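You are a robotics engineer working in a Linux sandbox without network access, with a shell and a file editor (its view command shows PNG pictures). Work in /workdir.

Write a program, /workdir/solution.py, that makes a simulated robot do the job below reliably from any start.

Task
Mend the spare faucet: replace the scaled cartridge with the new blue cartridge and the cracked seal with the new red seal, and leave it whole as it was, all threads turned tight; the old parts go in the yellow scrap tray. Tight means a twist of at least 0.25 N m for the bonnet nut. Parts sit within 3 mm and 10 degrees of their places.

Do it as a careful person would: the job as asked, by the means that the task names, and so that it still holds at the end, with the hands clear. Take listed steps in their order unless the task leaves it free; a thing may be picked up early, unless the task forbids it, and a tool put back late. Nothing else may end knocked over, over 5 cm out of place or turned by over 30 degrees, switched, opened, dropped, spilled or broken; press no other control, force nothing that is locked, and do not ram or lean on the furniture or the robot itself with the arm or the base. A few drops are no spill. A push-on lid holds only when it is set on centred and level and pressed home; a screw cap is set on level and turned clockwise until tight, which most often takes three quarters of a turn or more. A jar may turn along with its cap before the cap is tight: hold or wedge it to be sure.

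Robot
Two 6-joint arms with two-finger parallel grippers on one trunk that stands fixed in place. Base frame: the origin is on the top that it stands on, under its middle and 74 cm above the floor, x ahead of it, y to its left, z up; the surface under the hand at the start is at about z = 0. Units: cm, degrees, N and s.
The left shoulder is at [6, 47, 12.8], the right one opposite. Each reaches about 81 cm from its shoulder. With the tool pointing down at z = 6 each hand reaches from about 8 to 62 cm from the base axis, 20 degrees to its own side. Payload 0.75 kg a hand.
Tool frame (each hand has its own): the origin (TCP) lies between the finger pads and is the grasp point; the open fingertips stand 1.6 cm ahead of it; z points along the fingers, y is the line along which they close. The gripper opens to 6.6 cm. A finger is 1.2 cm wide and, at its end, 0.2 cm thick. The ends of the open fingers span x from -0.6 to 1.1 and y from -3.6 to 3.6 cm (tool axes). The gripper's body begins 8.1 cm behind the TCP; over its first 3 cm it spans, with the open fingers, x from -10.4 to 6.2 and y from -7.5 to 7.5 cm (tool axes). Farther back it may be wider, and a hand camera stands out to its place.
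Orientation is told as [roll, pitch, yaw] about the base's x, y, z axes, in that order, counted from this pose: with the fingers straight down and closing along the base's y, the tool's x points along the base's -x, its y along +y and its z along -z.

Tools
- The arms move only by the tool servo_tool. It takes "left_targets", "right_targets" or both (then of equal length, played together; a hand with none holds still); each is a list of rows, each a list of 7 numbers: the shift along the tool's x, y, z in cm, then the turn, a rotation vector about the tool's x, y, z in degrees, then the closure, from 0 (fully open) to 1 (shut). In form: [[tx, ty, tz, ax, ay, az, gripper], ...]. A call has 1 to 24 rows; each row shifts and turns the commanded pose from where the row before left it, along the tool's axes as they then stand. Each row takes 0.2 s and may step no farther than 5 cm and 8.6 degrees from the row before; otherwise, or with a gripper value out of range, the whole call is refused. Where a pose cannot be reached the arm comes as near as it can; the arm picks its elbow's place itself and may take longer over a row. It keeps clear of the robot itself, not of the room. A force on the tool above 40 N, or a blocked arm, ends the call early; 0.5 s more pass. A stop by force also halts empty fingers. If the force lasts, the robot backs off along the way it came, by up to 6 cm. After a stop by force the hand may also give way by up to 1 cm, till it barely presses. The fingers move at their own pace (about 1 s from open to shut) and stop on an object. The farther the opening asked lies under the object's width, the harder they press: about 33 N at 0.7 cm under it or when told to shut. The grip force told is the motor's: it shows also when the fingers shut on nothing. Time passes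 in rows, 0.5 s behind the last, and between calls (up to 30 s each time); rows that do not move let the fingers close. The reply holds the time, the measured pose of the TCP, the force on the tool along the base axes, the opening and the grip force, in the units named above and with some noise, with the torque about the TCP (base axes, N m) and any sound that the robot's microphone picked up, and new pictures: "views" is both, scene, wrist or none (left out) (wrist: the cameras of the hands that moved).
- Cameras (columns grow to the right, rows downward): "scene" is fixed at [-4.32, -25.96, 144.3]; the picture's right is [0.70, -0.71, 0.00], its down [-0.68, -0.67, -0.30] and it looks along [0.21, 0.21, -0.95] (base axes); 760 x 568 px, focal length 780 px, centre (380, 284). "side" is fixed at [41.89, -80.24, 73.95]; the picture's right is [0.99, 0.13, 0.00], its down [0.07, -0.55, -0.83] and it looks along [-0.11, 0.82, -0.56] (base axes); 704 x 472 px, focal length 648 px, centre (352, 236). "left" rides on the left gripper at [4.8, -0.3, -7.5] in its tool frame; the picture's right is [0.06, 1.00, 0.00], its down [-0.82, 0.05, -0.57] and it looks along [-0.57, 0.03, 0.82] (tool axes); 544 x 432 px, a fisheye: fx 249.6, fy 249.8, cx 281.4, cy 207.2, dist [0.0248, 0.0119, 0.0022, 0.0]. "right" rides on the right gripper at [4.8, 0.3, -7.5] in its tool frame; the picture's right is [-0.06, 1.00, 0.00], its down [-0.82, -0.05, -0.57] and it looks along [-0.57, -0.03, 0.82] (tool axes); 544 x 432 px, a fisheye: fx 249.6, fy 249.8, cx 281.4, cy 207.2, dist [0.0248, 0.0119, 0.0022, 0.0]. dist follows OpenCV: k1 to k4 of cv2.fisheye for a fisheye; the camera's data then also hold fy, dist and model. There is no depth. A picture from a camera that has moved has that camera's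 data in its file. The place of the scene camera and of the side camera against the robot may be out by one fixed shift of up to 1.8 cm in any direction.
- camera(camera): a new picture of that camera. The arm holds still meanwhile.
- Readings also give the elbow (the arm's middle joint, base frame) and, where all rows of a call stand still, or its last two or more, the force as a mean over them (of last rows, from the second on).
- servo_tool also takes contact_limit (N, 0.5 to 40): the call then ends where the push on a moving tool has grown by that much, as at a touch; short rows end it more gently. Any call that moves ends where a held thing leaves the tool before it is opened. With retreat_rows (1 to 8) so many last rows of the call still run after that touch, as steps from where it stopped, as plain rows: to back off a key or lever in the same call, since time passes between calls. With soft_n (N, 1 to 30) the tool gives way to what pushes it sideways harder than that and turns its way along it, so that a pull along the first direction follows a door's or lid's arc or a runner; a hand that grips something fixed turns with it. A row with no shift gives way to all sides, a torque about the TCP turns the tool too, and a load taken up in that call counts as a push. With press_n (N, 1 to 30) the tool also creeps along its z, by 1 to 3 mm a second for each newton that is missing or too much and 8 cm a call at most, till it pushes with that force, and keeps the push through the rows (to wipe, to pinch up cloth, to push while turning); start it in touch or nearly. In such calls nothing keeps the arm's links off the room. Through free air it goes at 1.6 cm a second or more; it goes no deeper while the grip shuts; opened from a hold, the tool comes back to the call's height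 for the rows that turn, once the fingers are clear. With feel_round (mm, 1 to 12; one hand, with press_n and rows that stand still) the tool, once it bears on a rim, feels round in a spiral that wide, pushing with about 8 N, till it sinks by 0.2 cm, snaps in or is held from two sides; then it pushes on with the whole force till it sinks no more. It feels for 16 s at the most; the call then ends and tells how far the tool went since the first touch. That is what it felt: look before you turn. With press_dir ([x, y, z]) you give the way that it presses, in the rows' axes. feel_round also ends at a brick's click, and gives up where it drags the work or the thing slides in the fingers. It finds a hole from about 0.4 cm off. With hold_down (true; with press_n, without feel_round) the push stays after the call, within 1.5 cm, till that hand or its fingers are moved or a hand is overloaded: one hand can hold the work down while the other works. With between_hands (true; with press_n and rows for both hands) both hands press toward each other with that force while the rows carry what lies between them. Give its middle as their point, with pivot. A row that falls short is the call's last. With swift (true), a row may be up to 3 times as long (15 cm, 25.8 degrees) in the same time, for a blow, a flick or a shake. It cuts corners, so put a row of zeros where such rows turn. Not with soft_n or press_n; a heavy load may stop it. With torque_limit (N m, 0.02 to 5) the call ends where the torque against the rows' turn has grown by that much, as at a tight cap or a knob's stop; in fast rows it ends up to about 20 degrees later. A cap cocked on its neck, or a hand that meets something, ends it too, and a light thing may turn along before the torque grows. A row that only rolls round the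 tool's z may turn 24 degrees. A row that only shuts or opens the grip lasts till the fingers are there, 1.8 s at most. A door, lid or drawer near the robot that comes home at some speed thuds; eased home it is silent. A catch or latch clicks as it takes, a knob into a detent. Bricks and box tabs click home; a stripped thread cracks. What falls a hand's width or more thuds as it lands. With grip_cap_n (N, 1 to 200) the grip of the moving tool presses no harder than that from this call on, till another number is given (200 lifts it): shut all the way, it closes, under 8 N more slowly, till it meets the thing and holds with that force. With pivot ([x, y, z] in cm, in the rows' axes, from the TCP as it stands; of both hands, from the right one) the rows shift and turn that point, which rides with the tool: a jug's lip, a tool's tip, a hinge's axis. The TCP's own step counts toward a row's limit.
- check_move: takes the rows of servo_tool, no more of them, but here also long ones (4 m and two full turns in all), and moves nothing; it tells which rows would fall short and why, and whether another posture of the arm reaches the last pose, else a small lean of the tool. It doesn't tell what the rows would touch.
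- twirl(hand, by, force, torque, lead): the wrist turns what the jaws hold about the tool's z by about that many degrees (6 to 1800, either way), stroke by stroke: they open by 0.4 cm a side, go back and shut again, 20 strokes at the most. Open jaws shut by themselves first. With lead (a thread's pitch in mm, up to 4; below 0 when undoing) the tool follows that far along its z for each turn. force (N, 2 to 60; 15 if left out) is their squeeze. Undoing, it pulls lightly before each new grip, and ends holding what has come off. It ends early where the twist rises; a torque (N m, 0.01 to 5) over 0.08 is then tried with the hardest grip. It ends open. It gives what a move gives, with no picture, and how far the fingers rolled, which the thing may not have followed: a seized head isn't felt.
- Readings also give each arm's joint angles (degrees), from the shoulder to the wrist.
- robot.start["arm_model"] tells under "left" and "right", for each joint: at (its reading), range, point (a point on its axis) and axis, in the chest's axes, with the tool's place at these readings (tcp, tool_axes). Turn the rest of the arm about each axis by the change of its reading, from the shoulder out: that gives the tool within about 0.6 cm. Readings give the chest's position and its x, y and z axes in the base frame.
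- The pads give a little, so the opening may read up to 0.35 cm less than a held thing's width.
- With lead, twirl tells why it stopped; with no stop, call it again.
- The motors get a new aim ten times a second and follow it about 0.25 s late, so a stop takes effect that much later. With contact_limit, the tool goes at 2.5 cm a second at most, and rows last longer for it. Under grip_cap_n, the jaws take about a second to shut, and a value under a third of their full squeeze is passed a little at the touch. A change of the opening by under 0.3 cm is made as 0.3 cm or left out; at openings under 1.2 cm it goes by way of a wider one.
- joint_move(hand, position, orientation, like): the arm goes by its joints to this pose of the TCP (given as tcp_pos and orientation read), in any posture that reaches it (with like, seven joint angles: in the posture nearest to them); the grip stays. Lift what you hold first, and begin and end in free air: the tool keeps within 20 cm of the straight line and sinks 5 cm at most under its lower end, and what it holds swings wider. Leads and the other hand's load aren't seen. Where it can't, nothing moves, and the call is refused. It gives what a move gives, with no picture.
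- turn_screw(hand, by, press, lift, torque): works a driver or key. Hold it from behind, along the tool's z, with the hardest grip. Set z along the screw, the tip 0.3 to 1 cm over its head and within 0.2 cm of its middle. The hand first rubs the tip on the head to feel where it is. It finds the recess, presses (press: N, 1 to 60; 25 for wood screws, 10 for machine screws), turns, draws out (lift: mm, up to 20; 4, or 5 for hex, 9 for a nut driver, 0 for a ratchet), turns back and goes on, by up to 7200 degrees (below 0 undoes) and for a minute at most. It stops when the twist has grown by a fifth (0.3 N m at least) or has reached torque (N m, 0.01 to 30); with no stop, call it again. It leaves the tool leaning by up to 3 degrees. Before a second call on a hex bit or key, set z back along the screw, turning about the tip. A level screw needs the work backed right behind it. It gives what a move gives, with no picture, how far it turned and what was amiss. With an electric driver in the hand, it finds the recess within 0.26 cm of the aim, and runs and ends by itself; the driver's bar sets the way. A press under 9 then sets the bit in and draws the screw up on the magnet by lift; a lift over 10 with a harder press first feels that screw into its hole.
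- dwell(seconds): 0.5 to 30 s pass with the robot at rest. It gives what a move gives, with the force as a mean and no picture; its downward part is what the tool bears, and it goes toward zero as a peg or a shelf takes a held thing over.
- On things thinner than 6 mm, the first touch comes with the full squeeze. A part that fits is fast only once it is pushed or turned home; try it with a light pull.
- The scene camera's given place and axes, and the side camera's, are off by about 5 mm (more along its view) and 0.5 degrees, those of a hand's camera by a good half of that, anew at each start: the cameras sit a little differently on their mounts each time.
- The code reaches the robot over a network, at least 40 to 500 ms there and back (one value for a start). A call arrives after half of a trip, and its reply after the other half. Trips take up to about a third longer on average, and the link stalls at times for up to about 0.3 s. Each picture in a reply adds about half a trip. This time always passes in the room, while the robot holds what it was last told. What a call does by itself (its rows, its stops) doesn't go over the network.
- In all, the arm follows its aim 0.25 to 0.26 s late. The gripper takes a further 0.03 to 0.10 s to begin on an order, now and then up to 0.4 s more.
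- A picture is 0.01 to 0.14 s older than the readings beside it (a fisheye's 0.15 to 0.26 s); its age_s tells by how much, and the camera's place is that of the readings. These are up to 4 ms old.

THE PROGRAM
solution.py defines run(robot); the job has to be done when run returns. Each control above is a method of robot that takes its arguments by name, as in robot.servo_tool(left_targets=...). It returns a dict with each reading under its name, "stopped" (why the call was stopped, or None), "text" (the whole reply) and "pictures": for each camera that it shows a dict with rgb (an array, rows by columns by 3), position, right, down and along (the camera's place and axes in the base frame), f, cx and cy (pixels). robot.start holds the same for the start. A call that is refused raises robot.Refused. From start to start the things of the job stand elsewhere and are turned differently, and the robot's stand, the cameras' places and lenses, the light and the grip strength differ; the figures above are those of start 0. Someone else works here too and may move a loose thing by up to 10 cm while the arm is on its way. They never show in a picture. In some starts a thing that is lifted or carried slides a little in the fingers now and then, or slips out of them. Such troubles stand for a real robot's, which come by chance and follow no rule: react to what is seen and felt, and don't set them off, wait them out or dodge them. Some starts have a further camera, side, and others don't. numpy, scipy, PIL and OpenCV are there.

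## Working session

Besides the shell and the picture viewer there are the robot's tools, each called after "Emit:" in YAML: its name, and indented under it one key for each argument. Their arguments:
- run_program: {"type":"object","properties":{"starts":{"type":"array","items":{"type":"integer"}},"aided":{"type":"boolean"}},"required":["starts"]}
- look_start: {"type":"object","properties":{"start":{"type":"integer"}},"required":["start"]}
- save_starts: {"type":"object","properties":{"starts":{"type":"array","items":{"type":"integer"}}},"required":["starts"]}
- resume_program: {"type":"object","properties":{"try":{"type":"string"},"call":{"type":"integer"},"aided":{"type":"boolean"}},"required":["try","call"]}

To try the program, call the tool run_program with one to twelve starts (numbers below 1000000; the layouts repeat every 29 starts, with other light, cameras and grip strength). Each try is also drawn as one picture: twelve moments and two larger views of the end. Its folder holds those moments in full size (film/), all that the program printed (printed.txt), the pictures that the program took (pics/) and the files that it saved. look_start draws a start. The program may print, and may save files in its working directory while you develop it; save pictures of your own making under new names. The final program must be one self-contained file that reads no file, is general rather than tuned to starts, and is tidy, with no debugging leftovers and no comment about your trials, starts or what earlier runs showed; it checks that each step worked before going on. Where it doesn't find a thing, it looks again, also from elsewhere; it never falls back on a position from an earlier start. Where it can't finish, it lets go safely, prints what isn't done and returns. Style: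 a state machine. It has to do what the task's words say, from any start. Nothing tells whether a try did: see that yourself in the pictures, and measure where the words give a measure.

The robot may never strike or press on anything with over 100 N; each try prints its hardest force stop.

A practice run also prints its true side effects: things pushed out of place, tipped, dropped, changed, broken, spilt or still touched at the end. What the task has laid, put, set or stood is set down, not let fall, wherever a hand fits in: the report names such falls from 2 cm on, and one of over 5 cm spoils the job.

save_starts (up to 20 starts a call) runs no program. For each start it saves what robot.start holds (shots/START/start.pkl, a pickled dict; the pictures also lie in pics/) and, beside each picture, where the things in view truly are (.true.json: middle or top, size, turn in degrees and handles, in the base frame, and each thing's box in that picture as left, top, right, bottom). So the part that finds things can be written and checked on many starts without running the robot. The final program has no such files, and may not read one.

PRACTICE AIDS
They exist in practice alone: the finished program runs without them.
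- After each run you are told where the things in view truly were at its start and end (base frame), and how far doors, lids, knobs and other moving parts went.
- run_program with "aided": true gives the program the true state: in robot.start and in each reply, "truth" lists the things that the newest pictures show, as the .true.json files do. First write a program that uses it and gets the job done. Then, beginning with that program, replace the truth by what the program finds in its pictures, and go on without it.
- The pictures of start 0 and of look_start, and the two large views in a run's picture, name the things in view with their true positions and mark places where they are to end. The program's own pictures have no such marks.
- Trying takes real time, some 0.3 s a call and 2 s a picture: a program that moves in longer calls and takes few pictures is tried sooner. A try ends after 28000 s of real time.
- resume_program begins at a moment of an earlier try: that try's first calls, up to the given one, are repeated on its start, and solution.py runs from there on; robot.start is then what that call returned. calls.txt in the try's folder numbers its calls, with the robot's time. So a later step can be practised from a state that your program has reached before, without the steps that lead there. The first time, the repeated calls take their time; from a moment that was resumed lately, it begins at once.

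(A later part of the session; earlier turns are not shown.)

```bash
cd /workdir && cat src/f_hand.py
```

```text
# ---------------------------------------------------------------- handling the parts

def clearance(tool, opening, things):
    """How far the points stay from the hand, taken as boxes (x from, x to, half width, z from, z to),
    and how far its body stays from the board and from the leaflet that leans behind that."""
    half = opening / 2
    x0, x1, wide, z0, z1 = vec([-0.5, 1.0, half + 0.8, 0.6, 1.6], [-0.8, 1.2, half + 1.8, -0.9, 0.6],
                               [-1.5, 1.8, half + 3.0, -2.8, -0.9], [-2.5, 2.5, half + 4.2, -8.1, -2.8],
                               [2.5, 6.4, 2.2, -8.1, -7.0], [-10.4, 6.2, 7.5, -18.0, -8.1]).T
    x, y, z = tool.local(things[level_length(things - tool.p) < 16]).T[..., None]
    gaps = np.maximum([np.maximum(x0 - x, x - x1), np.abs(y) - wide, np.maximum(z0 - z, z - z1)], 0)
    floor, wall = tool.place(HAND_CORNERS)[:, 2] - BOARD[4], BOARD[1] + 3 - tool.place(HAND_BODY) @ vec(1, 0, -0.35)
    return min(np.sqrt((gaps ** 2).sum(0).min(initial=99)), floor.min(), wall.min())


class Hand(Arm):
    """An arm that finds, takes, sets down and fits parts."""

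    def lean(self):
        """How far the tool has to lean to reach over the faucet."""
        return float(np.clip(20 + 1.8 * (level_length(self.bench.faucet.p - self.shoulder()) - 55), 20, 36))

    def facing(self):
        return self.outward(self.bench.faucet.p) - self.bench.faucet.yaw

    def hover(self, tool):
        return next((tool.back(distance) for distance in (8.5, 6.5) if self.reaches(tool.back(distance))), tool.back(4.5))

    def choose(self, options, opening, but=None, merits=None, spare=4):
        """Each option is a list of tool poses. Returns the index of the one with the most room and the least twist
        among those that the arm can reach, or None."""
        things = self.bench.obstacles(but)
        rooms = np.array([min(clearance(tool, opening, things) for tool in tools) for tools in options])
        twists = np.array([max(abs(self.twist(tool)) for tool in tools) for tools in options])
        ranks = np.minimum(rooms, 1.5) - 0.005 * twists + (0 if merits is None else np.array(merits))
        refusals = 0
        for k in np.argsort(-ranks):
            tools = options[k]
            if rooms[k] > 0.1 and refusals < 12 and all(self.reaches(tool.back(up), spare) for tool in tools for up in (0, 5)):
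                if self.may_pass(self.route(tools[0].back(5)) + tools[:1]):
                    dbg("  chose", k, "of", len(options), "room %.1f twist %.0f" % (rooms[k], twists[k]))  # DEV
                    return k
                refusals += 1
        return None

    # ---- looking

    def overlook(self, p, distance, turn=0):
        """A view down onto a place."""
        tools = [Pose(vec(p[0], p[1], 2), attitude(self.outward(p) + turn + swing, lean)).back(distance + more)
                 for more in (0, 5, 10) for lean in (10, 25, 40) for swing in (0, -30, 30, -60, 60)]
        k = self.choose([[tool] for tool in tools], FULL_OPEN + 3, merits=-0.1 * np.arange(len(tools)))
        if k is None:
            raise Trouble("the %s hand gets no view of %s" % (self.side, np.round(p[:2])))
        return self.travel(tools[k], look=True)

    def over_faucet(self):
        """A view of the faucet from close above."""
        tool = self.bench.axis() @ Pose(UP * 16, attitude(self.facing(), self.lean()))
        view = self.travel(tool.back(4), look=True)
        self.renew(view)
        return view

    def renew(self, view):
        """Sights the held part and the faucet."""
        if self.held and not self.bench.sight_held(view, self):
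            raise Trouble("the %s is not seen in the hand" % self.held.name)
        if not self.bench.sight_faucet(view, self.held.bulk(self.pose()) if self.held else Solid()):
            raise Trouble("the faucet is not seen where it was")

    def find(self, part):
        """Looks for a part where it was last, then round about from two sides, then over this hand's side of the bench."""
        bench, last = self.bench, [part.pose.place(part.middle)] if part.pose else []
        note("find " + part.name, self)  # DEV
        self.closure = 0.0
        if last and level_length(last[0] - bench.faucet.p) < 7:
            view = self.over_faucet()
            if part.solid is SEAL:
                foot, share = part.seat, bench.sight_seal(view, part)
            else:
                foot, share = bench.gauge(view, part, part.seat, bench.top(), slack=3.0)
            if share > 0.33:
                part.where, part.pose = "faucet", upright(z=foot)
                return
        if last and self.confirm(part, last[0]):
            return
        areas = [vec(x, y * self.sign, 0) for x, y in ((0, 18), (-14, 20), (-4, 34), (-14, 0), (8, 0), (0, -16))]
        for centre, turn in [(p, turn) for p in last for turn in (-40, 40)] + [(p, 0) for p in areas]:
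            view = self.overlook(centre, 22, turn)
            leads = bench.tinted_spots([view], part) if part.new else []
            if any(self.confirm(part, lead) for lead in leads):
                return
            pose, share = bench.search(view, part, centre, 12)
            if share > 0.3 and self.confirm(part, pose.place(part.middle)):
                return
        raise Trouble("the %s is not to be found" % part.name)

    def confirm(self, part, p):
        pose, share = self.bench.search(self.overlook(p, 9 + part.height), part, p, 3)
        if share > 0.45:
            part.where, part.pose = "loose", pose
        return share > 0.45

    def find_tray(self):
        tray = self.bench.tray
        for centre, turn in [(tray.pose.p, turn) for turn in (0, 50) if tray.pose] + [(vec(x, 20, 0), 0) for x in (6, -6)]:
            if self.bench.search_tray(self.overlook(centre, 19, turn)):
                return
        raise Trouble("the tray is not to be found")

    def find_lug(self, part):
        """Looks at a standing cartridge from two sides till its lug stands out, and turns the part's pose to it."""
        votes = {}
        for yaw in (0, 90):
            tools = [part.pose @ part.grasp(yaw + heading, lean).back(distance)
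                     for distance in (3.5, 6) for lean in (25, 15) for heading in (90, 270)]
            k = self.choose([[tool] for tool in tools], part.opening, part, -0.3 * np.arange(len(tools)))
            if k is not None:
                self.closure = 1 - part.opening / FULL_OPEN
                view = self.travel(tools[k], look=True)
                self.sight(view, part)
                vote = self.bench.sight_lug(view, part.pose @ upright(yaw=yaw))
                votes[yaw + 180 * (vote < 0)] = abs(vote)
                if abs(vote) > 0.35:
                    break
        part.pose = part.pose @ upright(yaw=max(votes, key=votes.get, default=0))

    def sight(self, view, part):
        """Renews the place of a part that the hand is making for."""
        if part.where == "faucet":
            self.renew(view)
        elif not self.bench.sight_loose(view, part):
            part.where = None
            raise Trouble("the %s is not where it was" % part.name)

    # ---- taking and setting down

    def off_ground(self, tool):
        """The pose, raised as far as it takes to keep the fingertips out of the ground."""
        tips = tool.place(FINGERTIPS * [1, 0, 1])
        return tool.plus(max(self.bench.ground(tips[0]) - tips[:, 2].min(), 0) * UP)

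    def choose_grasp(self, part, grasps):
        """The best of the grasps for a loose part, or None."""
        tools = [self.off_ground(part.pose @ grasp) for grasp in grasps]
        k = self.choose([[tool] for tool in tools], part.opening, part)
        return None if k is None else part.pose.inverse() @ tools[k]

    def approach(self, part, grasp):
        """Brings the open hand to a grasp, sighting the part twice on the way."""
        self.closure = 1 - part.opening / FULL_OPEN
        self.sight(self.travel(self.hover(self.bench.pose_of(part) @ grasp), look=True), part)
        self.sight(self.move((self.bench.pose_of(part) @ grasp).back(2.8), look=True), part)
        self.move(self.bench.pose_of(part) @ grasp, step=1.0)
        self.settle(self.bench.pose_of(part) @ grasp, 0.12)

    def seize(self, part, grasp, least, most):
        """Shuts the hand, which then holds the part if the width is within these bounds. Returns the width."""
        pose, nominal = self.bench.pose_of(part), grasp.inverse()
        shift = self.pose().local(pose.p) - nominal.p
        width = self.grip(0, grip_cap_n=part.squeeze)
        note("seized " + part.name, self)  # DEV
        if least < width < most:
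            part.where, part.pose = "hand", nominal.plus(shift * [1, 0, 1])
            part.up, part.detour, part.wanted, part.fell = pose.R[2], False, [], True
            self.held, self.held_width = part, width
        else:
            self.grip(part.opening)
        return width

    def take(self, part, grasp):
        if grasp is None:
            part.where = None
            raise Trouble("the %s hand cannot get at the %s" % (self.side, part.name))
        width = part.grip()[1]
        try:
            self.approach(part, grasp)
            self.seize(part, grasp, width - 0.6, width + 0.4)
        finally:
            if part.where == "loose":
                part.where = None
        if self.held is None:
            part.where, part.pose = None, self.bench.pose_of(part)
            self.move(self.pose().back(4))
            raise Trouble("the %s was missed" % part.name)

    def peel(self, seal, cartridge):
        """Lifts a seal off the cartridge, which is just as wide. The leaning fingers feel their way down, so that
        their lowest corners pinch the seal alone; a short lift shows whether the cartridge stays."""
        bench, R = self.bench, attitude(self.facing(), max(self.lean(), 30))
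        stood = seal.pose

        def grasp(height):
            return Pose(rot_z(self.facing()) @ vec(0.1, 0, height) - R @ TIP, R)

        def reach(height):
            tool = bench.axis() @ stood @ grasp(height)
            self.grip(3.7)
            self.settle(tool, 0.17, 0.14)
            self.swing(WRIST, tool.p[2] - self.pose().p[2])
            note("reached %.2f: %s" % (height, self.pose().p - tool.p), self)  # DEV
            return height + self.pose().p[2] - tool.p[2]

        self.approach(seal, grasp(0.7))
        self.renew(self.look())
        for height in np.arange(0.6, -0.7, -0.12):
            top = reach(height)
            if self.grip(2.3, grip_cap_n=seal.squeeze) > 2.55:
                break
        for depth in vec(0.18, 0.06, -0.06) + 0.08 * seal.fell:
            self.seize(seal, grasp(reach(top - depth)), 2.55, 3.2)
            if self.held is None:
                break
            start = self.pose().p[2]
            self.swing(SHOULDER, 1.8)
            view = self.look()
            bench.sight_held(view, self)
            foot, share = bench.gauge(view, cartridge, cartridge.seat, cartridge.seat + 1.8, seal.bulk(self.pose()))
            if foot - cartridge.seat < 0.5 * (self.pose().p[2] - start) or share < 0.2:
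                return self.pull_off()
            self.lower(start + 0.1)
            self.release("faucet")
            seal.pose = stood
        seal.where, seal.pose = None, bench.pose_of(seal)
        raise Trouble("the %s does not come off alone" % seal.name)

    def carried(self):
        return self.pose() @ self.held.pose

    def raise_by(self, height, step=0.7):
        view = self.move(self.pose().plus(height * UP), step=step, look=True)
        self.bench.sight_held(view, self)
        return view

    def pull_off(self):
        """Draws the held part straight up off the faucet."""
        self.raise_by(self.bench.top() + 1.0 - self.carried().p[2])
        note("pulled off", self)  # DEV

    def release(self, where):
        """Opens the hand; the part stays on the faucet or loose."""
        part, pose, self.held = self.held, self.carried(), None
        part.where, part.pose = where, upright(z=self.bench.axis().local(pose.p)[2]) if where == "faucet" else pose
        self.grip(part.opening)

    def choose_place(self, spots, up, grasps):
        """The best pose for the held part on one of the spots at which all these grasps can be made, or None."""
        part, bench = self.held, self.bench
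        stance, things = part.stance(up), cKDTree(bench.obstacles()[:, :2])
        others = np.array([bench.faucet.p] + [other.pose.p for other in bench.at("loose")])
        places, merits = [], []
        for p in spots:
            for swing in range(-150, 151, 30):
                place = upright(*p, self.outward(p) + swing - (stance @ grasps[-1]).yaw) @ stance
                points = place.place(part.points)
                room = things.query(points[:, :2])[0].min()
                on_table = not inside(BOARD, points, -0.6).any()
                if room > 0.6 and (bench.in_tray(points).all() if bench.in_tray(p) else on_table or inside(BOARD, points, 0.3).all()):
                    places.append(place)
                    apart, far = level_length(others - p).min(), level_length(p - self.shoulder())
                    merits.append(0.5 * min(room, 2.0) + 0.04 * min(apart, 12) - 0.05 * max(far - 44, 0) - 2 * on_table)
        options = [[self.off_ground(place @ grasp) for grasp in grasps] for place in places]
        k = self.choose(options, part.opening, merits=merits, spare=10) if places else None
        return None if k is None else places[k]

    def put(self, spots):
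        """Sets the held part down on the best of the spots."""
        part, bench = self.held, self.bench
        grasp = part.pose.inverse()
        plans = [(part.up, [grasp, wanted]) for wanted in part.wanted] + [(part.up, [grasp]), (self.carried().R[2], [grasp])]
        place = next(filter(None, (self.choose_place(spots, *plan) for plan in plans)), None)
        if place is None:
            raise Trouble("there is no room to set the %s down" % part.name)
        view = self.travel(self.eased((place @ grasp).plus(7 * UP)), look=True)
        bench.sight_held(view, self)
        if bench.in_tray(place.p):
            place = bench.tray.pose.inverse() @ place
            if not bench.sight_loose(view, bench.tray):
                raise Trouble("the tray is not where it was")
            place = bench.tray.pose @ place
        bench.snags.append(place.place(part.middle))
        tool = self.off_ground(place @ part.pose.inverse())
        self.move(tool.plus(0.9 * UP), step=2.0)
        self.settle(tool.plus(0.9 * UP), 0.25, 0.4, tries=2)
        part.fell = False
        if self.sink(tool.plus(-0.4 * UP), 0.65) > 1.1:
            part.fell = True
            raise Trouble("the %s does not come down on its spot" % part.name)
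        note("down " + part.name, self)  # DEV
        bench.snags.pop()
        self.release("loose")
        part.pose = place.plus((part.pose.p - place.p) * [1, 1, 0])
        if not bench.sight_loose(self.move(self.pose().back(5), step=2.0, look=True), part, 0.3):
            part.where = None

    # ---- fitting

    def fitting(self, foot, outward=0.0):
        """The tool's pose that holds the part upright over the faucet's axis, with its foot at this height."""
        held = self.held.pose.inverse()
        if not -5 < np.degrees(np.arctan2(-held.R[2, 0], -held.R[2, 2])) < 48:
            raise Trouble("the %s has turned in the fingers" % self.held.name)
        place = rot_z(self.facing()) @ vec(outward, 0, foot)
        return self.bench.axis() @ upright(*place, 0 if self.held.symmetry else self.facing() - held.yaw) @ held

    def foot(self):
        """The height of the held part's foot on the faucet, by a new view."""
        self.renew(self.look())
        return self.bench.axis().local(self.carried().p)[2]

    def centre(self, foot, outward, tolerance):
        for _ in range(3):
            goal = self.fitting(foot, outward)
            miss = (goal @ self.held.pose).p - self.carried().p
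            dbg("  centre", foot, -miss)  # DEV
            if level_length(miss) < tolerance and abs(miss[2]) < 0.15 + 1.5 * tolerance:
                break
            self.settle(goal, 0.6 * tolerance, 0.1 + tolerance, tries=3)
            self.renew(self.look())

    def come_over(self, outward=0.0):
        """Brings the held part in over the faucet, and down to just above where it has to enter."""
        entry, clear = self.held.entry, self.bench.top() + 1.2
        self.renew(self.travel(self.fitting(clear + 0.3, -4), look=True))
        self.settle(self.fitting(clear + 0.1, -4), 0.6, 0.4, tries=2)
        for foot in np.linspace(clear, entry + 1.1, 1 + int((clear - entry + 1.8) / 3.3)):
            self.renew(self.move(self.fitting(foot), step=1.2, look=True))
            self.centre(foot, 0.0, 0.2)
        self.centre(entry + 0.45, outward, 0.08)

    def fit(self):
        """Lowers the held part onto the faucet till it has gone in, and lets it go there."""
        part = self.held
        self.come_over()
        self.swing(SHOULDER, -1.25, touching=True, contact_limit=22)
        note("nodded " + part.name, self)  # DEV
        self.sink(self.fitting(part.sunk - 0.9))
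        note("sunk " + part.name, self)  # DEV
        for options in (dict(force=8), dict(force=12, feel_round=4), None):
            if self.foot() < part.sunk:
                self.press(6)
                return self.release("faucet")
            if options:
                self.press(**options)
                note("pressed %s" % options, self)  # DEV
        raise Trouble("the %s does not go onto the faucet" % part.name)

    def slip_over(self):
        """Works the held seal over the cartridge's collar: its far side dips in first, and drawn inward it
        lets the near side follow."""
        seal = self.held
        self.come_over(0.2)
        lift = self.fitting(0).p[2]
        self.lower(lift + seal.entry - 0.15)
        note("hooked", self)  # DEV
        self.swing(WRIST, -0.42, rot_z(self.facing())[:, 0])
        note("drawn", self)  # DEV
        self.lower(lift + seal.sunk)
        note("lowered", self)  # DEV
        self.release("faucet")

    def tamp(self, part, opening, force):
        """Presses a part home from above with the fingertips. They give way outward under the load,
        the less so the more upright they are."""
        spot = rot_z(self.facing()) @ vec(-0.007 * force, 0, part.pose.p[2] + part.height)

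        def touching(lean, height):
            R = attitude(self.facing(), lean)
            return self.bench.axis() @ Pose(spot + height * UP - R @ TIP, R)

        lean = next((lean for lean in range(0, 36, 4) if self.reaches(touching(lean, 1.5), 6)), 36)
        self.renew(self.move(self.pose().at_height(touching(lean, 1.5).p[2]), touching(lean, 1.2), step=1.5, look=True))
        self.grip(opening, grip_cap_n=200)
        self.settle(touching(lean, 0.6), 0.12, 0.35)
        self.swing(SHOULDER, touching(lean, -0.2).p[2] - self.pose().p[2], contact_limit=22)
        self.press(force)
        note("tamped %s %d" % (part.name, force), self)  # DEV
        self.move(self.eased(self.pose().plus((1.5 + force / 12) * UP)), step=0.7)
        note("unloaded", self)  # DEV
        self.closure = 0.0

    def proud(self, part):
        """Backs off, and returns how far a part on the faucet stands above its seat."""
        foot, share = self.bench.gauge(self.over_faucet(), part, part.seat, part.sunk + 0.6)
        if share < 0.27:
            part.where, part.pose = None, self.bench.pose_of(part)
            raise Trouble("the %s is not seen on the faucet" % part.name)
        part.pose = upright(z=foot)
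        return foot - part.seat

    # ---- turning the nut

    def above_nut(self):
        """Poses from which the hand comes down round the nut, straightening as it goes."""
        return [self.bench.axis() @ Pose(UP * z, attitude(self.facing(), lean)) for z, lean in ((18.5, 15), (15.0, 4), (12.6, 0))]

    def enter_nut(self):
        self.closure = 1 - self.bench.nut.opening / FULL_OPEN
        self.renew(self.travel(self.above_nut()[0], look=True))
        self.move(*self.above_nut()[1:], step=1.5)

    def leave_nut(self):
        self.grip(self.bench.nut.opening)
        self.roll(0)
        self.move(*self.above_nut()[1::-1], step=1.5)

    def regrip_nut(self, angle):
        """Opens, rolls the wrist to the angle, centres it and grips anew; returns the height of the nut's foot."""
        nut = self.bench.nut
        if self.closure > 0.99:
            self.grip(nut.opening)
        if not self.roll(angle, look=True):
            raise Trouble("the hand does not roll freely round the nut")
        view = self.look(self.reply["pictures"][self.side])
        self.renew(view)
        foot, share = self.bench.gauge(view, nut, nut.pose.p[2], nut.pose.p[2])
        if share > 0.3:
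            nut.pose = upright(z=foot)
        self.settle(Pose(self.above_nut()[2].p, attitude(self.pose().yaw)), 0.1, 0.3, tries=2)
        if abs(self.grip(0, grip_cap_n=200) + 0.1 - nut.width) > 0.5:
            raise Trouble("the nut is not between the fingers")
        note("regripped", self)  # DEV
        return nut.pose.p[2]
```

```bash
cd /workdir && cat src/e_bench.py
```

```text
# ---------------------------------------------------------------- what is known about the things

PEGS = vec([-4, 24, 1.7], [-4, -24, 1.7])
TRAY_INSIDE = (-4.5, 4.5, -6.0, 6.0, 0.4)
PAD = vec(0.3, 0, 0.8)
TIP = FINGER[1] * [1, 0, 1]


def blueness(red, green, blue):
    return (blue - np.maximum(red, 0.5 * (red + green))) / (blue + 30)


def redness(red, green, blue):
    return (red - green - np.abs(green - blue)) / (red + 30)


def inside(box, X, margin=0.0):
    return (np.minimum(X[..., 0] - box[0], box[1] - X[..., 0]) > margin) & (np.minimum(X[..., 1] - box[2], box[3] - X[..., 1]) > margin)


class Part:
    """A thing of the job. `where` is "faucet", "hand", "loose" or None while it is not found, and `pose` counts
    from the faucet, the tool or the work frame accordingly. The point `pad` of the tool takes it `hold` above its
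    foot, where it is `width` wide. It must be centred over the faucet from the height `entry` down, has gone in
    when its foot is under `sunk`, and is home at `seat`. While it is held, `up` is that direction of its own which
    is to point up when it is set down, and `detour` tells that it has to be, to be taken anew by a grasp in `wanted`.
    `fell` tells that it left the hand without being set down."""

    def __init__(self, name, solid, width=0.0, hold=0.0, seat=0.0, sunk=0.0, entry=0.0, symmetry=0, new=False):
        self.name, self.solid, self.width, self.hold = name, solid, width, hold
        self.seat, self.sunk, self.entry, self.symmetry, self.new = seat, sunk, entry, symmetry, new
        self.pad, self.squeeze = (vec(0.45, 0, 1.3), 10) if solid is SEAL else (PAD, 200)
        self.tint = {SEAL: redness, CARTRIDGE: blueness}.get(solid)
        self.points = solid.edges[np.unique(np.round(solid.edges[:, :3] / 0.8), axis=0, return_index=True)[1], :3]
        self.height = solid.edges[:, 2].max()
        self.middle = UP * min(self.height / 2, 2.0)
        self.opening = min(2 * level_length(solid.edges[:, :3][solid.edges[:, 2] < 1]).max() + 1.4, FULL_OPEN)
        self.where, self.pose = (None, None) if new or not seat else ("faucet", upright(z=seat))
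        self.up, self.detour, self.wanted, self.fell, self.misfits = UP, False, [], False, 0

    def bulk(self, carrier=upright()):
        return Solid(bulk=self.solid.bulk).moved(carrier @ self.pose)

    def stance(self, up=UP):
        """How it rests over the origin with about this direction of its own pointing up. The lever tips onto its handle."""
        if abs(up[2]) < 0.7:
            R = rot_y(-90) @ rot_z(-bearing(up))
        else:
            R = rot_y(180 if up[2] < 0 else -11 * (self.solid is LEVER))
        return Pose(vec(*-(R @ self.middle)[:2], -(self.solid.edges[:, :3] @ R[2]).min()), R)

    def stances(self):
        """Upright, on its side and upside down, as far as it can rest so."""
        count = {NUT: 3, DOME: 3, CARTRIDGE: 2}.get(self.solid, 1)
        return [self.stance(up) for up in (UP, vec(1, 0, 0), -UP)[:count]]

    def grasp(self, heading, lean):
        """A tool pose in the part's own frame."""
        R = attitude(heading, lean)
        return Pose(UP * self.hold - R @ self.pad, R)

    def grip(self):
        """How far above its foot the jaws take it and how wide it is there: a lying cartridge by its body."""
        return (2.3, 3.05) if self.solid is CARTRIDGE and self.where == "loose" and self.pose.tilt > 45 else (self.hold, self.width)

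    def level_grasps(self, leans):
        """The grasps with level jaws and these leans that suit the loose part as it rests now."""
        if 45 < self.pose.tilt < 135:
            headings = bearing(self.pose.R[:, 2]) + vec(0, 180)
        else:
            headings = self.pose.yaw + np.arange(0, 360, min(self.symmetry, 180) or 15)
        point = self.pose.place(UP * self.grip()[0])
        turns = [attitude(heading, lean) for lean in leans for heading in headings]
        return [self.pose.inverse() @ Pose(point - R @ self.pad, R) for R in turns]

    def righting_grasps(self):
        """The grasps from which a quarter turn about the jaws' line brings a fallen part nearer to upright."""
        return [grasp for grasp in self.level_grasps((52, -38)) if grasp.R[2, 2] < 0 or self.pose.tilt > 135]


class Bench:
    """Keeps the places of the faucet and the parts, and finds them in views."""

    def __init__(self):
        self.faucet, self.nudge, self.lost, self.snags = upright(), np.zeros(3), False, []
        self.lever = Part("lever", LEVER, 2.8, 1.3, 14.6, 15.3, 15.95, symmetry=360)
        self.dome = Part("dome", DOME, 5.2, 2.5, 9.9, 10.6, 13.0)
        self.nut = Part("bonnet nut", NUT, 4.4, 1.45, 10.3, 11.15, 11.4)
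        self.old_seal = Part("cracked seal", SEAL, 2.9, 0.2, 12.27)
        self.old_cartridge = Part("scaled cartridge", CARTRIDGE, 0.9, 6.6, 8.45, symmetry=90)
        self.cartridge = Part("new cartridge", CARTRIDGE, 0.9, 6.6, 8.45, 8.85, 11.3, symmetry=90, new=True)
        self.seal = Part("new seal", SEAL, 2.9, 0.2, 12.27, 12.6, 13.4, new=True)
        self.tray = Part("tray", TRAY, symmetry=180)
        self.parts = [self.lever, self.dome, self.nut, self.old_seal, self.old_cartridge, self.cartridge, self.seal, self.tray]

    def at(self, where, but=None):
        return [part for part in self.parts if part.where == where and part is not but]

    def axis(self):
        """The faucet's pose as the last close view showed it."""
        return self.faucet.plus(self.nudge)

    def pose_of(self, part):
        return self.axis() @ part.pose if part.where == "faucet" else part.pose

    def column(self):
        return sum((part.solid.moved(part.pose) for part in self.at("faucet")), BODY)

    def top(self):
        return self.column().edges[:, 2].max()

    def loose_bulk(self, but=None):
        return sum((part.bulk() for part in self.at("loose", but) if part is not self.tray), Solid())

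    def faucet_bulk(self, but=None):
        body = Solid(bulk=BODY.bulk + [lambda X: (np.abs(X - [-1.5, 0, 2.2]) < [8.4, 7.4, 1.4]).all(-1)])
        return sum((part.bulk(self.axis()) for part in self.at("faucet", but)), body.moved(self.axis()))

    def obstacles(self, but=None):
        """Points on everything that stands up from the board."""
        pegs = [peg + 0.6 * UP for peg in PEGS if not (but and but.where == "loose" and level_length(peg - but.pose.p) < 1.2)]
        points = [self.faucet.place(np.vstack([BODY.edges[::29, :3], SLAB_RIM[0][::2]])), *pegs, *self.snags]
        return np.vstack(points + [self.pose_of(part).place(part.points) for part in self.at("faucet", but) + self.at("loose", but)])

    def in_tray(self, p, margin=0.0):
        return self.tray.pose is not None and inside(TRAY_INSIDE, self.tray.pose.local(p), margin)

    def scrapped(self, part):
        return part.where == "loose" and self.in_tray(part.pose.place(part.middle), 0.8)

    def ground(self, p, part=None):
        """The height of what a part would stand on here."""
        if part is not self.tray and inside(SLAB, self.faucet.local(p)):
            return SLAB[4]
        if part is not self.tray and self.in_tray(p):
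            return self.tray.pose.p[2] + TRAY_INSIDE[4]
        if part and part.solid is SEAL and level_length(PEGS - p).min() < 1.2:
            return PEGS[0, 2]
        return BOARD[4] * inside(BOARD, p)

    def side_spots(self, sign):
        """Places on one side of the faucet: on the board, and on the table in front of it."""
        spots = grid(np.arange(-9, 13.1, 1.5), sign * np.arange(10, 27.1, 1.4), [BOARD[4]])
        spots = [p for p in spots if not self.in_tray(p, -1) and not inside(SLAB, self.faucet.local(p))]
        return spots + list(grid([-16, -19], sign * np.arange(10, 29, 3), [0]))

    def tray_spots(self):
        return list(self.tray.pose.place(grid(np.arange(-2, 2.1, 1.0), np.arange(-3.5, 3.6, 1.0), [TRAY_INSIDE[4]])))

    # ---- sighting things that are about where they were

    def sight_faucet(self, view, cover=Solid()):
        """Tells whether the faucet shows where the landmarks put it."""
        pose, share = fit_solid(view, self.column(), self.faucet, doubt_of([0.15, 0.15, 0.12], [0.1, 0.1, 0.4]), cover)
        shift, slab_seen = pose.p - self.faucet.p, view.marks[1:].sum() > 20
        dbg("  faucet %.2f" % share, self.faucet.p[:2], "%.1f" % self.faucet.yaw, "shift", shift, truth_faucet())  # DEV
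        if share > 0.33:
            self.nudge = shift * (0.5 if slab_seen else 1.0)
        self.lost = share < 0.2 and not slab_seen
        return not self.lost

    def sight_loose(self, view, part, slack=0.5):
        cover = self.loose_bulk(part) + self.faucet_bulk()
        turn = vec(0.3, 0.3, 4.0) if part.pose.tilt < 5 else vec(1.5, 1.5, 4.0)
        pose, share = fit_solid(view, part.solid, part.pose, doubt_of([slack, slack, 0.2], turn), cover)
        dbg("  loose", part.name, "%.2f" % share, pose.p, "%.0f/%.0f" % (pose.yaw, pose.tilt), "moved", pose.p - part.pose.p, truth_part(part))  # DEV
        if share > 0.33:
            part.pose = pose
        return share > 0.33

    def sight_held(self, view, arm):
        """Renews a held part's pose, which may have slid or turned between the pads; tells whether it shows."""
        part, view = arm.held, view.posed(arm.mount)
        cover = Solid(bulk=self.faucet_bulk().bulk).moved(arm.pose().inverse())

        def tried(turn, slack):
            pivot = Pose(part.pad, rot_y(turn)) @ upright(*-part.pad)
            doubt = doubt_of([0.12, 0.05, 0.12], [0.8, 2.0, 1.0], (pivot @ part.pose).p - part.pad)
            return fit_solid(view, part.solid, pivot @ part.pose, doubt * slack, cover)

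        pose, share = tried(0, 1)
        for enough, turns in ((0.5, [0]), (0.35, range(-120, 121, 15))):
            if share < enough:
                slid = max((tried(turn, [4, 1, 4, 1, 5, 2]) for turn in turns), key=lambda fit: fit[1])
                pose, share = slid if slid[1] > max(share + 0.08, 0.8 * enough) else (pose, share)
        dbg("  held", part.name, "%.2f" % share, (arm.pose() @ pose).p, "tilt %.1f" % (arm.pose() @ pose).tilt, "slid", pose.p - part.pose.p, truth_part(part))  # DEV
        if share > 0.28:
            part.pose = pose
        return share > 0.28

    def sight_lug(self, view, pose):
        """Seen from the side, how much more clearly a cartridge's lug shows along the pose's x than against it."""
        cover = self.faucet_bulk() + Solid(bulk=CARTRIDGE.bulk).moved(pose)
        doubt = doubt_of([0.02] * 3, [0.1, 0.1, 1.5])
        along, against = (scan_solid(view, LUG, pose @ upright(yaw=yaw), doubt, cover, 200)[1] for yaw in (0, 180))
        dbg("  lug %.2f %.2f yaw %.0f" % (along, against, pose.yaw), truth_part(self.cartridge))  # DEV
        return along - against

    def sight_seal(self, view, seal):
        """Tells whether a seal lies round the cartridge's collar: the new one is red, the old one greyer than the collar."""
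        axis = self.axis().p
        arc = np.array([rot_z(bearing(view.pose.p - axis) + turn)[:, 0] for turn in range(-90, 91, 6)])
        ring, collar = (view.project(axis + radius * arc + z * UP) for radius, z in ((1.27, 12.6), (0.76, 13.38)))
        dbg("  seal red", np.percentile(redness(*sample(view.soft, ring).T), [25, 50, 75]), truth_part(seal))  # DEV
        if seal.new:
            return np.percentile(redness(*sample(view.soft, ring).T), 75) > 0.15
        return np.percentile(sample(view.warmth, ring), 25) < np.median(sample(view.warmth, collar)) - 0.02

    def gauge(self, view, part, low, high, cover=Solid(), slack=1.0):
        """The height of a part's foot on the faucet's axis, and how well it shows there."""
        axis, cover = self.axis(), cover + self.faucet_bulk(part)
        doubt = doubt_of([0.06 * slack, 0.06 * slack, 0.2], [slack, slack, 1.5 * slack])
        fits = [fit_solid(view, part.solid, axis @ upright(z=z), doubt, cover) for z in np.arange(low, high + 0.3, 0.6)]
        pose, share = max(fits, key=lambda fit: fit[1])
        dbg("  gauge", part.name, "%.2f" % share, axis.local(pose.p), "tilt %.1f" % pose.tilt, truth_part(part))  # DEV
        return axis.local(pose.p)[2], share

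    # ---- searching

    def tinted_spots(self, views, part):
        """Where small patches of the part's colour show in the views, the clearest first."""
        xs, ys, window = np.arange(-32, 22, 0.4), np.arange(-72, 34, 0.4), np.ones((13, 13), np.uint8)
        cells, total = grid(xs, ys, [2.3]).reshape(len(xs), len(ys), 3), 0
        for view in views:
            tint = np.maximum(part.tint(*cv2.split(view.soft)) - 0.03, 0) * view.clear
            strength = sample(tint, view.project(cells))
            total = total + cv2.GaussianBlur(strength, (0, 0), 3.0) - 3 * cv2.GaussianBlur(strength, (0, 0), 12.0)
        peaks = (total == cv2.dilate(total, window)) & (total > 0.008) & inside((-32, BOARD[1] + 1, -48, 14), cells)
        dbg("  spots", part.name, np.sort(total[peaks])[::-1][:4], cells[peaks][np.argsort(-total[peaks])[:1]], truth_part(part))  # DEV
        return list(cells[peaks][np.argsort(-total[peaks])[:3]])

    def grounded(self, view, part, pose):
        """The pose, slid along the line of sight till the part rests on what is under it."""
        middle = pose.place(part.middle)
        rise = self.ground(middle, part) - pose.place(part.solid.edges[:, :3])[:, 2].min()
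        return pose.plus((view.pose.p - middle) * rise / (view.pose.p - middle)[2])

    def right_colour(self, view, part, pose):
        """Tells a new part from its old twin."""
        if part.tint is None:
            return True
        level = np.percentile(part.tint(*sample(view.soft, view.project(pose.place(part.points * [0.84, 0.84, 1]))).T), 75)
        return level > 0.03 if part.new else level < 0.15

    def search(self, view, part, centre, radius):
        """Tries the part all round a place, in each stance; returns the best pose and the share of its edges seen there."""
        cover, fits = self.loose_bulk(part) + self.faucet_bulk(), [(upright(*centre), 0.0)]
        spots = np.vstack([centre + grid(*[np.arange(-12, 12.1, 2.0)] * 2, [0]), PEGS])
        spots = [vec(p[0], p[1], self.ground(p, part)) for p in spots if level_length(p - centre) <= radius]
        for stance in part.stances():
            lying = 45 < stance.tilt < 135
            if lying and max(share for _, share in fits) > 0.55:
                continue
            poses = [upright(*p, yaw) @ stance for p in spots for yaw in range(0, 360 if lying else part.symmetry or 1, 15)]
            poses = [pose for pose in poses if not any(test(pose.place(part.points)).any() for test in cover.bulk)]
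            scans = [scan_solid(view, part.solid, pose, doubt_of([0.9, 0.9, 0.2], [0.3, 0.3, 6.0]), cover, 400) for pose in poses]
            best = [pose for pose, _ in sorted(scans, key=lambda scan: -scan[1]) if self.right_colour(view, part, pose)][:6]
            doubt = doubt_of([0.3, 0.3, 0.2], [0.3, 0.3, 5.0])
            fits += [fit_solid(view, part.solid, self.grounded(view, part, pose), doubt, cover) for pose in best]
            dbg("  SEARCH", part.name, radius, round(stance.tilt), *["%.2f %s %.0f" % (s, p.p, p.yaw) for p, s in sorted(fits[-len(best):], key=lambda f: -f[1])[:2]], truth_part(part))  # DEV
        return max(fits, key=lambda fit: fit[1])

    def search_faucet(self, view):
        faucet, quality = find_slab(view, self.faucet)
        dbg("  SLAB search", faucet.p, faucet.yaw, quality)  # DEV
        if quality > 0.35 and view.marks[1:].sum() < 20:
            self.faucet = faucet
        self.nudge, self.lost = np.zeros(3), False

    def search_tray(self, view):
        """Looks for the tray by its colour and where it last was; tells whether it shows."""
        tray, (pose, quality) = self.tray, find_tray(view)
        guesses = [pose, pose @ upright(yaw=90)] * int(quality > 0.3) + ([tray.pose] if tray.pose else [])
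        doubt, cover = doubt_of([0.8, 0.8, 0.1], [0.3, 0.3, 5.0]), self.loose_bulk() + self.faucet_bulk()
        fits = [fit_solid(view, TRAY, guess.at_height(self.ground(guess.p, tray)), doubt, cover) for guess in guesses]
        dbg("  TRAY %.2f" % quality, *["%.2f %s %.0f" % (s, p.p, p.yaw) for p, s in fits], truth_part(tray))  # DEV
        pose, share = max(fits, key=lambda fit: fit[1], default=(None, 0.0))
        if share > 0.42:
            tray.where, tray.pose = "loose", pose
        return share > 0.42
```

```bash
cd /workdir && cat src/g_job.py && cat dev_tail.py build.py ed.py sec.sh
```

```text
# ---------------------------------------------------------------- the job as a state machine

class Job:
    """Each state is a method that returns the next one's name, or raises Trouble and is entered again."""
    STEPS = {"survey": "find the faucet", "lever_off": "take the lever off", "dome_off": "take the dome off",
             "undo_nut": "undo the bonnet nut", "nut_off": "take the nut off", "scrap_seal": "scrap the cracked seal",
             "scrap_cartridge": "scrap the scaled cartridge", "fit_cartridge": "fit the new cartridge",
             "fit_seal": "fit the new seal", "nut_on": "put the nut on", "tighten_nut": "tighten the nut",
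             "dome_on": "put the dome on", "lever_on": "put the lever on", "check": "check the work"}
    HANDY = (15, 0, -15, 30, -30)  # leans by which a part may be taken just to move it

    def __init__(self, robot):
        self.robot, self.bench, self.hands, self.visits = robot, Bench(), {}, Counter()

    def use(self, side=None):
        """The hand on that side, or else the one nearer to the faucet; the other one withdraws."""
        left, right = (level_length(self.bench.faucet.p - self.hands[s].shoulder()) for s in ("left", "right"))
        side = side or ("right" if right < left - 4 else "left")
        self.hands["right" if side == "left" else "left"].rest()
        return self.hands[side]

    def survey(self):
        bench, pictures = self.bench, self.robot.start["pictures"]
        if self.visits["survey"] > 1:
            pictures = {name: self.robot.camera(camera=name)["pictures"][name] for name in pictures}
        fixed = [View(pictures[name]) for name in ("scene", "side") if name in pictures]
        frame, quality = find_board(fixed[0])
        if quality < 0.5 and len(fixed) > 1:
            frame, quality = find_board(fixed[1])
        dbg("board", frame.p, frame.yaw, quality)  # DEV
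        self.hands = self.hands or {side: Hand(self.robot, side, frame, bench) for side in ("left", "right")}
        if quality < 0.4:
            for hand in self.hands.values():
                hand.frame = upright(30)
                hand.rest()
            raise Trouble("the board with the faucet is not to be found")
        views = [view.posed(frame.inverse() @ view.pose) for view in fixed]
        for side, hand in self.hands.items():
            hand.frame = frame
            views.append(hand.look(pictures[side]))
        bench.search_tray(views[-2]) or bench.search_tray(views[0])
        for part in (bench.cartridge, bench.seal):
            part.pose = next((upright(*p) for p in bench.tinted_spots(views, part)), None)
        hand = self.use()
        if hand.side == "left":
            hand.find_tray()
        else:
            hand.find(bench.cartridge)
        return "lever_off"

    # ---- taking it apart

    def park(self, hand, part, heading):
        """Takes a part off the faucet and stands it on the board."""
        if part.where is None:
            hand.find(part)
        if part.where == "faucet":
            hand.take(part, part.grasp(heading, hand.lean()))
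            hand.pull_off()
        if part.where == "hand":
            hand.put(self.bench.side_spots(hand.sign))

    def lever_off(self):
        self.park(self.use(), self.bench.lever, 0)
        return "dome_off"

    def dome_off(self):
        hand = self.use()
        self.park(hand, self.bench.dome, hand.facing())
        return "undo_nut"

    def undo_nut(self):
        hand = self.use()
        hand.enter_nut()
        try:
            for _ in range(6 if self.visits["nut_off"] == 0 else 2):
                hand.regrip_nut(-165)
                hand.roll(165)
        finally:
            hand.leave_nut()
        return "nut_off"

    def nut_off(self):
        hand, nut = self.use(), self.bench.nut
        if nut.where == "faucet":
            hand.take(nut, nut.grasp(hand.facing(), hand.lean()))
            tool, before = hand.pose(), hand.carried().p[2]
            hand.raise_by(1.1, step=0.25)
            if hand.carried().p[2] < before + 0.4:
                hand.sink(tool)
                hand.release("faucet")
                return "undo_nut"
            hand.pull_off()
        self.park(hand, nut, hand.facing())
        return "scrap_seal"

    def scrap(self, hand, part):
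        """Sees to it that a part which is off the faucet ends in the tray. One that fell there is set down anew."""
        if part.where is None:
            hand.find(part)
        if part.where == "loose" and (part.fell or not self.bench.scrapped(part)):
            grasp, part.fell = hand.choose_grasp(part, part.level_grasps(self.HANDY)), False
            if grasp or not self.bench.scrapped(part):
                hand.take(part, grasp)
                hand.raise_by(3.0)
        if part.where == "hand":
            hand.find_tray()
            hand.put(self.bench.tray_spots())
        if part.where is None:
            hand.find(part)
        if not self.bench.scrapped(part):
            raise Trouble("the %s is not seen in the tray" % part.name)

    def scrap_seal(self):
        hand, part = self.use("left"), self.bench.old_seal
        if part.where is None:
            hand.find(part)
        if part.where == "faucet":
            hand.peel(part, self.bench.old_cartridge)
        self.scrap(hand, part)
        return "scrap_cartridge"

    def scrap_cartridge(self):
        hand, part = self.use("left"), self.bench.old_cartridge
        if part.where is None:
            hand.find(part)
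        if part.where == "faucet":
            hand.take(part, part.grasp(-90, hand.lean()))
            hand.pull_off()
        self.scrap(hand, part)
        return "fit_cartridge"

    # ---- building it up

    def fetch(self, hand, part, grasps):
        """Lifts a loose part by one of the grasps, which count on it standing. Till one of them can be made, it is
        set down anew: turned up by a quarter if it has fallen over, or else where the hand gets at it.
        So is one that has twice failed to go on."""
        if part.where == "hand" and not part.detour:
            part.misfits += 1
            part.detour, part.wanted = part.misfits % 2 == 0, grasps[::len(grasps) // 6 + 1]
        for _ in range(6):
            if part.where == "hand" and part.detour:
                hand.put(self.bench.side_spots(hand.sign))
                if part.solid is CARTRIDGE and not part.wanted:
                    part.where = None
            if part.where is None:
                hand.find(part)
            if part.where != "loose":
                return
            fallen = part.pose.tilt > 45
            if part.solid is CARTRIDGE and not fallen:
                hand.find_lug(part)
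            wanted = part.righting_grasps() if fallen else grasps
            grasp = hand.choose_grasp(part, wanted)
            if grasp is None:
                hand.take(part, hand.choose_grasp(part, part.level_grasps(self.HANDY)))
                part.detour, part.wanted = True, wanted[::len(wanted) // 6 + 1]
            else:
                hand.take(part, grasp)
                if fallen:
                    part.detour, part.up = True, unit(part.up * (part.up @ grasp.R[:, 2]) - grasp.R[:, 2])
            hand.raise_by(3.0)
        raise Trouble("the %s cannot be got into the hand as it is needed" % part.name)

    def refit(self, hand, part, grasps):
        """Brings a part onto the faucet and lets it go there."""
        self.fetch(hand, part, grasps)
        if part.where == "faucet" and part.pose.p[2] > part.sunk:
            hand.take(part, part.grasp(grasps[0].yaw if part.symmetry else hand.facing(), hand.lean()))
            hand.pull_off()
        if part.where == "hand":
            hand.fit()

    def any_heading(self, hand, part):
        return [part.grasp(heading, hand.lean()) for heading in range(0, 360, 15)]

    def fit_cartridge(self):
        hand, part = self.use("right"), self.bench.cartridge
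        self.refit(hand, part, [part.grasp(90, hand.lean())])
        if 0.25 < hand.proud(part) < 1.0:
            hand.tamp(part, 0, 15)
            hand.proud(part)
        if part.pose.p[2] > part.seat + 0.25:
            raise Trouble("the new cartridge is not home")
        part.pose = upright(z=part.seat)
        return "fit_seal"

    def fit_seal(self):
        hand, bench, part = self.use("right"), self.bench, self.bench.seal
        self.fetch(hand, part, self.any_heading(hand, part))
        if part.where == "hand":
            hand.slip_over()
        part.pose = upright(z=part.seat)
        if not bench.sight_seal(hand.over_faucet(), part):
            part.where, part.pose = None, bench.pose_of(part)
            raise Trouble("the new seal is not seen round the cartridge")
        return "nut_on"

    def nut_on(self):
        hand = self.use()
        self.refit(hand, self.bench.nut, self.any_heading(hand, self.bench.nut))
        return "tighten_nut"

    def tighten_nut(self):
        hand, nut = self.use(), self.bench.nut
        hand.enter_nut()
        try:
            for stroke in range(16):
                foot = hand.regrip_nut(105)
                if stroke % 4 == 3 and foot > nut.seat + 0.55:
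                    hand.press(8)
                if hand.roll(-105, rows=24, torque_limit=0.3):
                    continue
                note("stop", hand)  # DEV
                if foot > nut.seat + 0.35:
                    hand.roll(165)
                    continue
                hand.regrip_nut(0)
                if not hand.roll(-16, rows=11, torque_limit=0.33):
                    note("tight", hand)  # DEV
                    nut.pose = upright(z=nut.seat)
                    return "dome_on"
                note("not tight", hand)  # DEV
        finally:
            hand.leave_nut()
        raise Trouble("the nut does not get tight")

    def snap_on(self, hand, part, grasps, opening):
        """Fits a part and presses it till it snaps."""
        if part.where != "faucet":
            hand.heard = ""
        self.refit(hand, part, grasps)
        for force in (28, 30, 30, None):
            proud = hand.proud(part)
            if proud < 0.25 and ("snap" in hand.heard or force is None):
                part.pose = upright(z=part.seat)
                return
            if force is None or part.seat + proud > part.sunk:
                raise Trouble("the %s does not snap home" % part.name)
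            hand.tamp(part, opening, force)

    def dome_on(self):
        hand = self.use()
        self.snap_on(hand, self.bench.dome, self.any_heading(hand, self.bench.dome), 2.9)
        return "lever_on"

    def lever_on(self):
        hand = self.use()
        self.snap_on(hand, self.bench.lever, [self.bench.lever.grasp(0, hand.lean())], 1.3)
        return "check"

    def check(self):
        hand, bench = self.use("left"), self.bench
        for part in (bench.old_seal, bench.old_cartridge):
            if part.where == "loose":
                view = hand.overlook(part.pose.p, 14)
                if not bench.sight_loose(view, part):
                    part.where = None
                if not bench.sight_loose(view, bench.tray):
                    hand.find_tray()
            self.scrap(hand, part)
        hand.rest()
        return "done"

    # ---- after trouble

    def recover(self):
        for hand in self.hands.values():
            if hand.held is None and hand.closure > 0.99:
                hand.grip(min(max(hand.width, hand.held_width) + 1.4, FULL_OPEN))
        if self.bench.lost:
            hand = next((hand for hand in self.hands.values() if hand.held), None) or self.use()
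            self.bench.search_faucet(hand.overlook(self.bench.faucet.p, 28))

    def give_up(self, state):
        """Sets down what the hands hold, on a free spot or else right below, and withdraws them."""
        for hand in self.hands.values():
            for step in (lambda: hand.held and hand.put(self.bench.side_spots(hand.sign)),
                         lambda: hand.held and hand.sink(hand.pose().at_height(2), 2.5),
                         lambda: hand.held and hand.release("loose"), hand.rest):
                try:
                    step()
                except (Trouble, self.robot.Refused) as trouble:
                    print("while letting go:", trouble)
        names = list(self.STEPS)
        print("Not done:", "; ".join(self.STEPS[name] for name in names[names.index(state):]))


def run(robot):
    job, state = Job(robot), "survey"
    while state != "done":
        job.visits[state] += 1
        if job.visits[state] > 7:
            return job.give_up(state)
        try:
            entered(job, state)  # DEV
            job.recover()
            state = getattr(job, state)()
        except (Trouble, robot.Refused) as trouble:
            print("%s: %s" % (job.STEPS[state], trouble))
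            dbg("TROUBLE", state, trouble)  # DEV
    print("The faucet is mended.")
def entered(job, state):
    dbg("######", state, job.visits[state], "t", max([h.reply["t"] for h in job.hands.values()], default=0), "#%d" % NCALL[0])
    LOG.append(("note", "state " + state))
_run = run
def run(robot):
    learn(robot.start)
    try:
        _run(robot)
    except Exception:
        dbg(traceback.format_exc()); print(traceback.format_exc()[-200:])
    dump(robot)
import sys,glob,re
# build.py dev <extra file> | final
mode=sys.argv[1]; parts=[open(f).read() for f in sorted(glob.glob('/workdir/src/*.py'))]
if mode!='final':
    parts.insert(1,open('/workdir/dev_head.py').read())
    for f in sys.argv[2:]: parts.append('\n\n'+open(f).read())
src=''.join(parts)
if mode=='final': src=''.join(l for l in src.splitlines(True) if '# DEV' not in l)
compile(src,'solution.py','exec')
open('/workdir/solution.py' if mode!='lib' else '/workdir/lib.py','w').write(src)
def sub(f,a,b,n=1):
    f='/workdir/src/'+f if '/' not in f else f
    s=open(f).read(); assert s.count(a)>=1,(f,a); assert n==0 or s.count(a)==1,('ambiguous',f,a); open(f,'w').write(s.replace(a,b))
sec () 
{ 
    awk -v s="$2" -v n="$3" '/^######/{on=($2==s && (n==0 || $3==n))} on' runs/$1/dbg.txt | grep -v "marks\|check \|mount" | cut -c1-${4:-190}
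}
```

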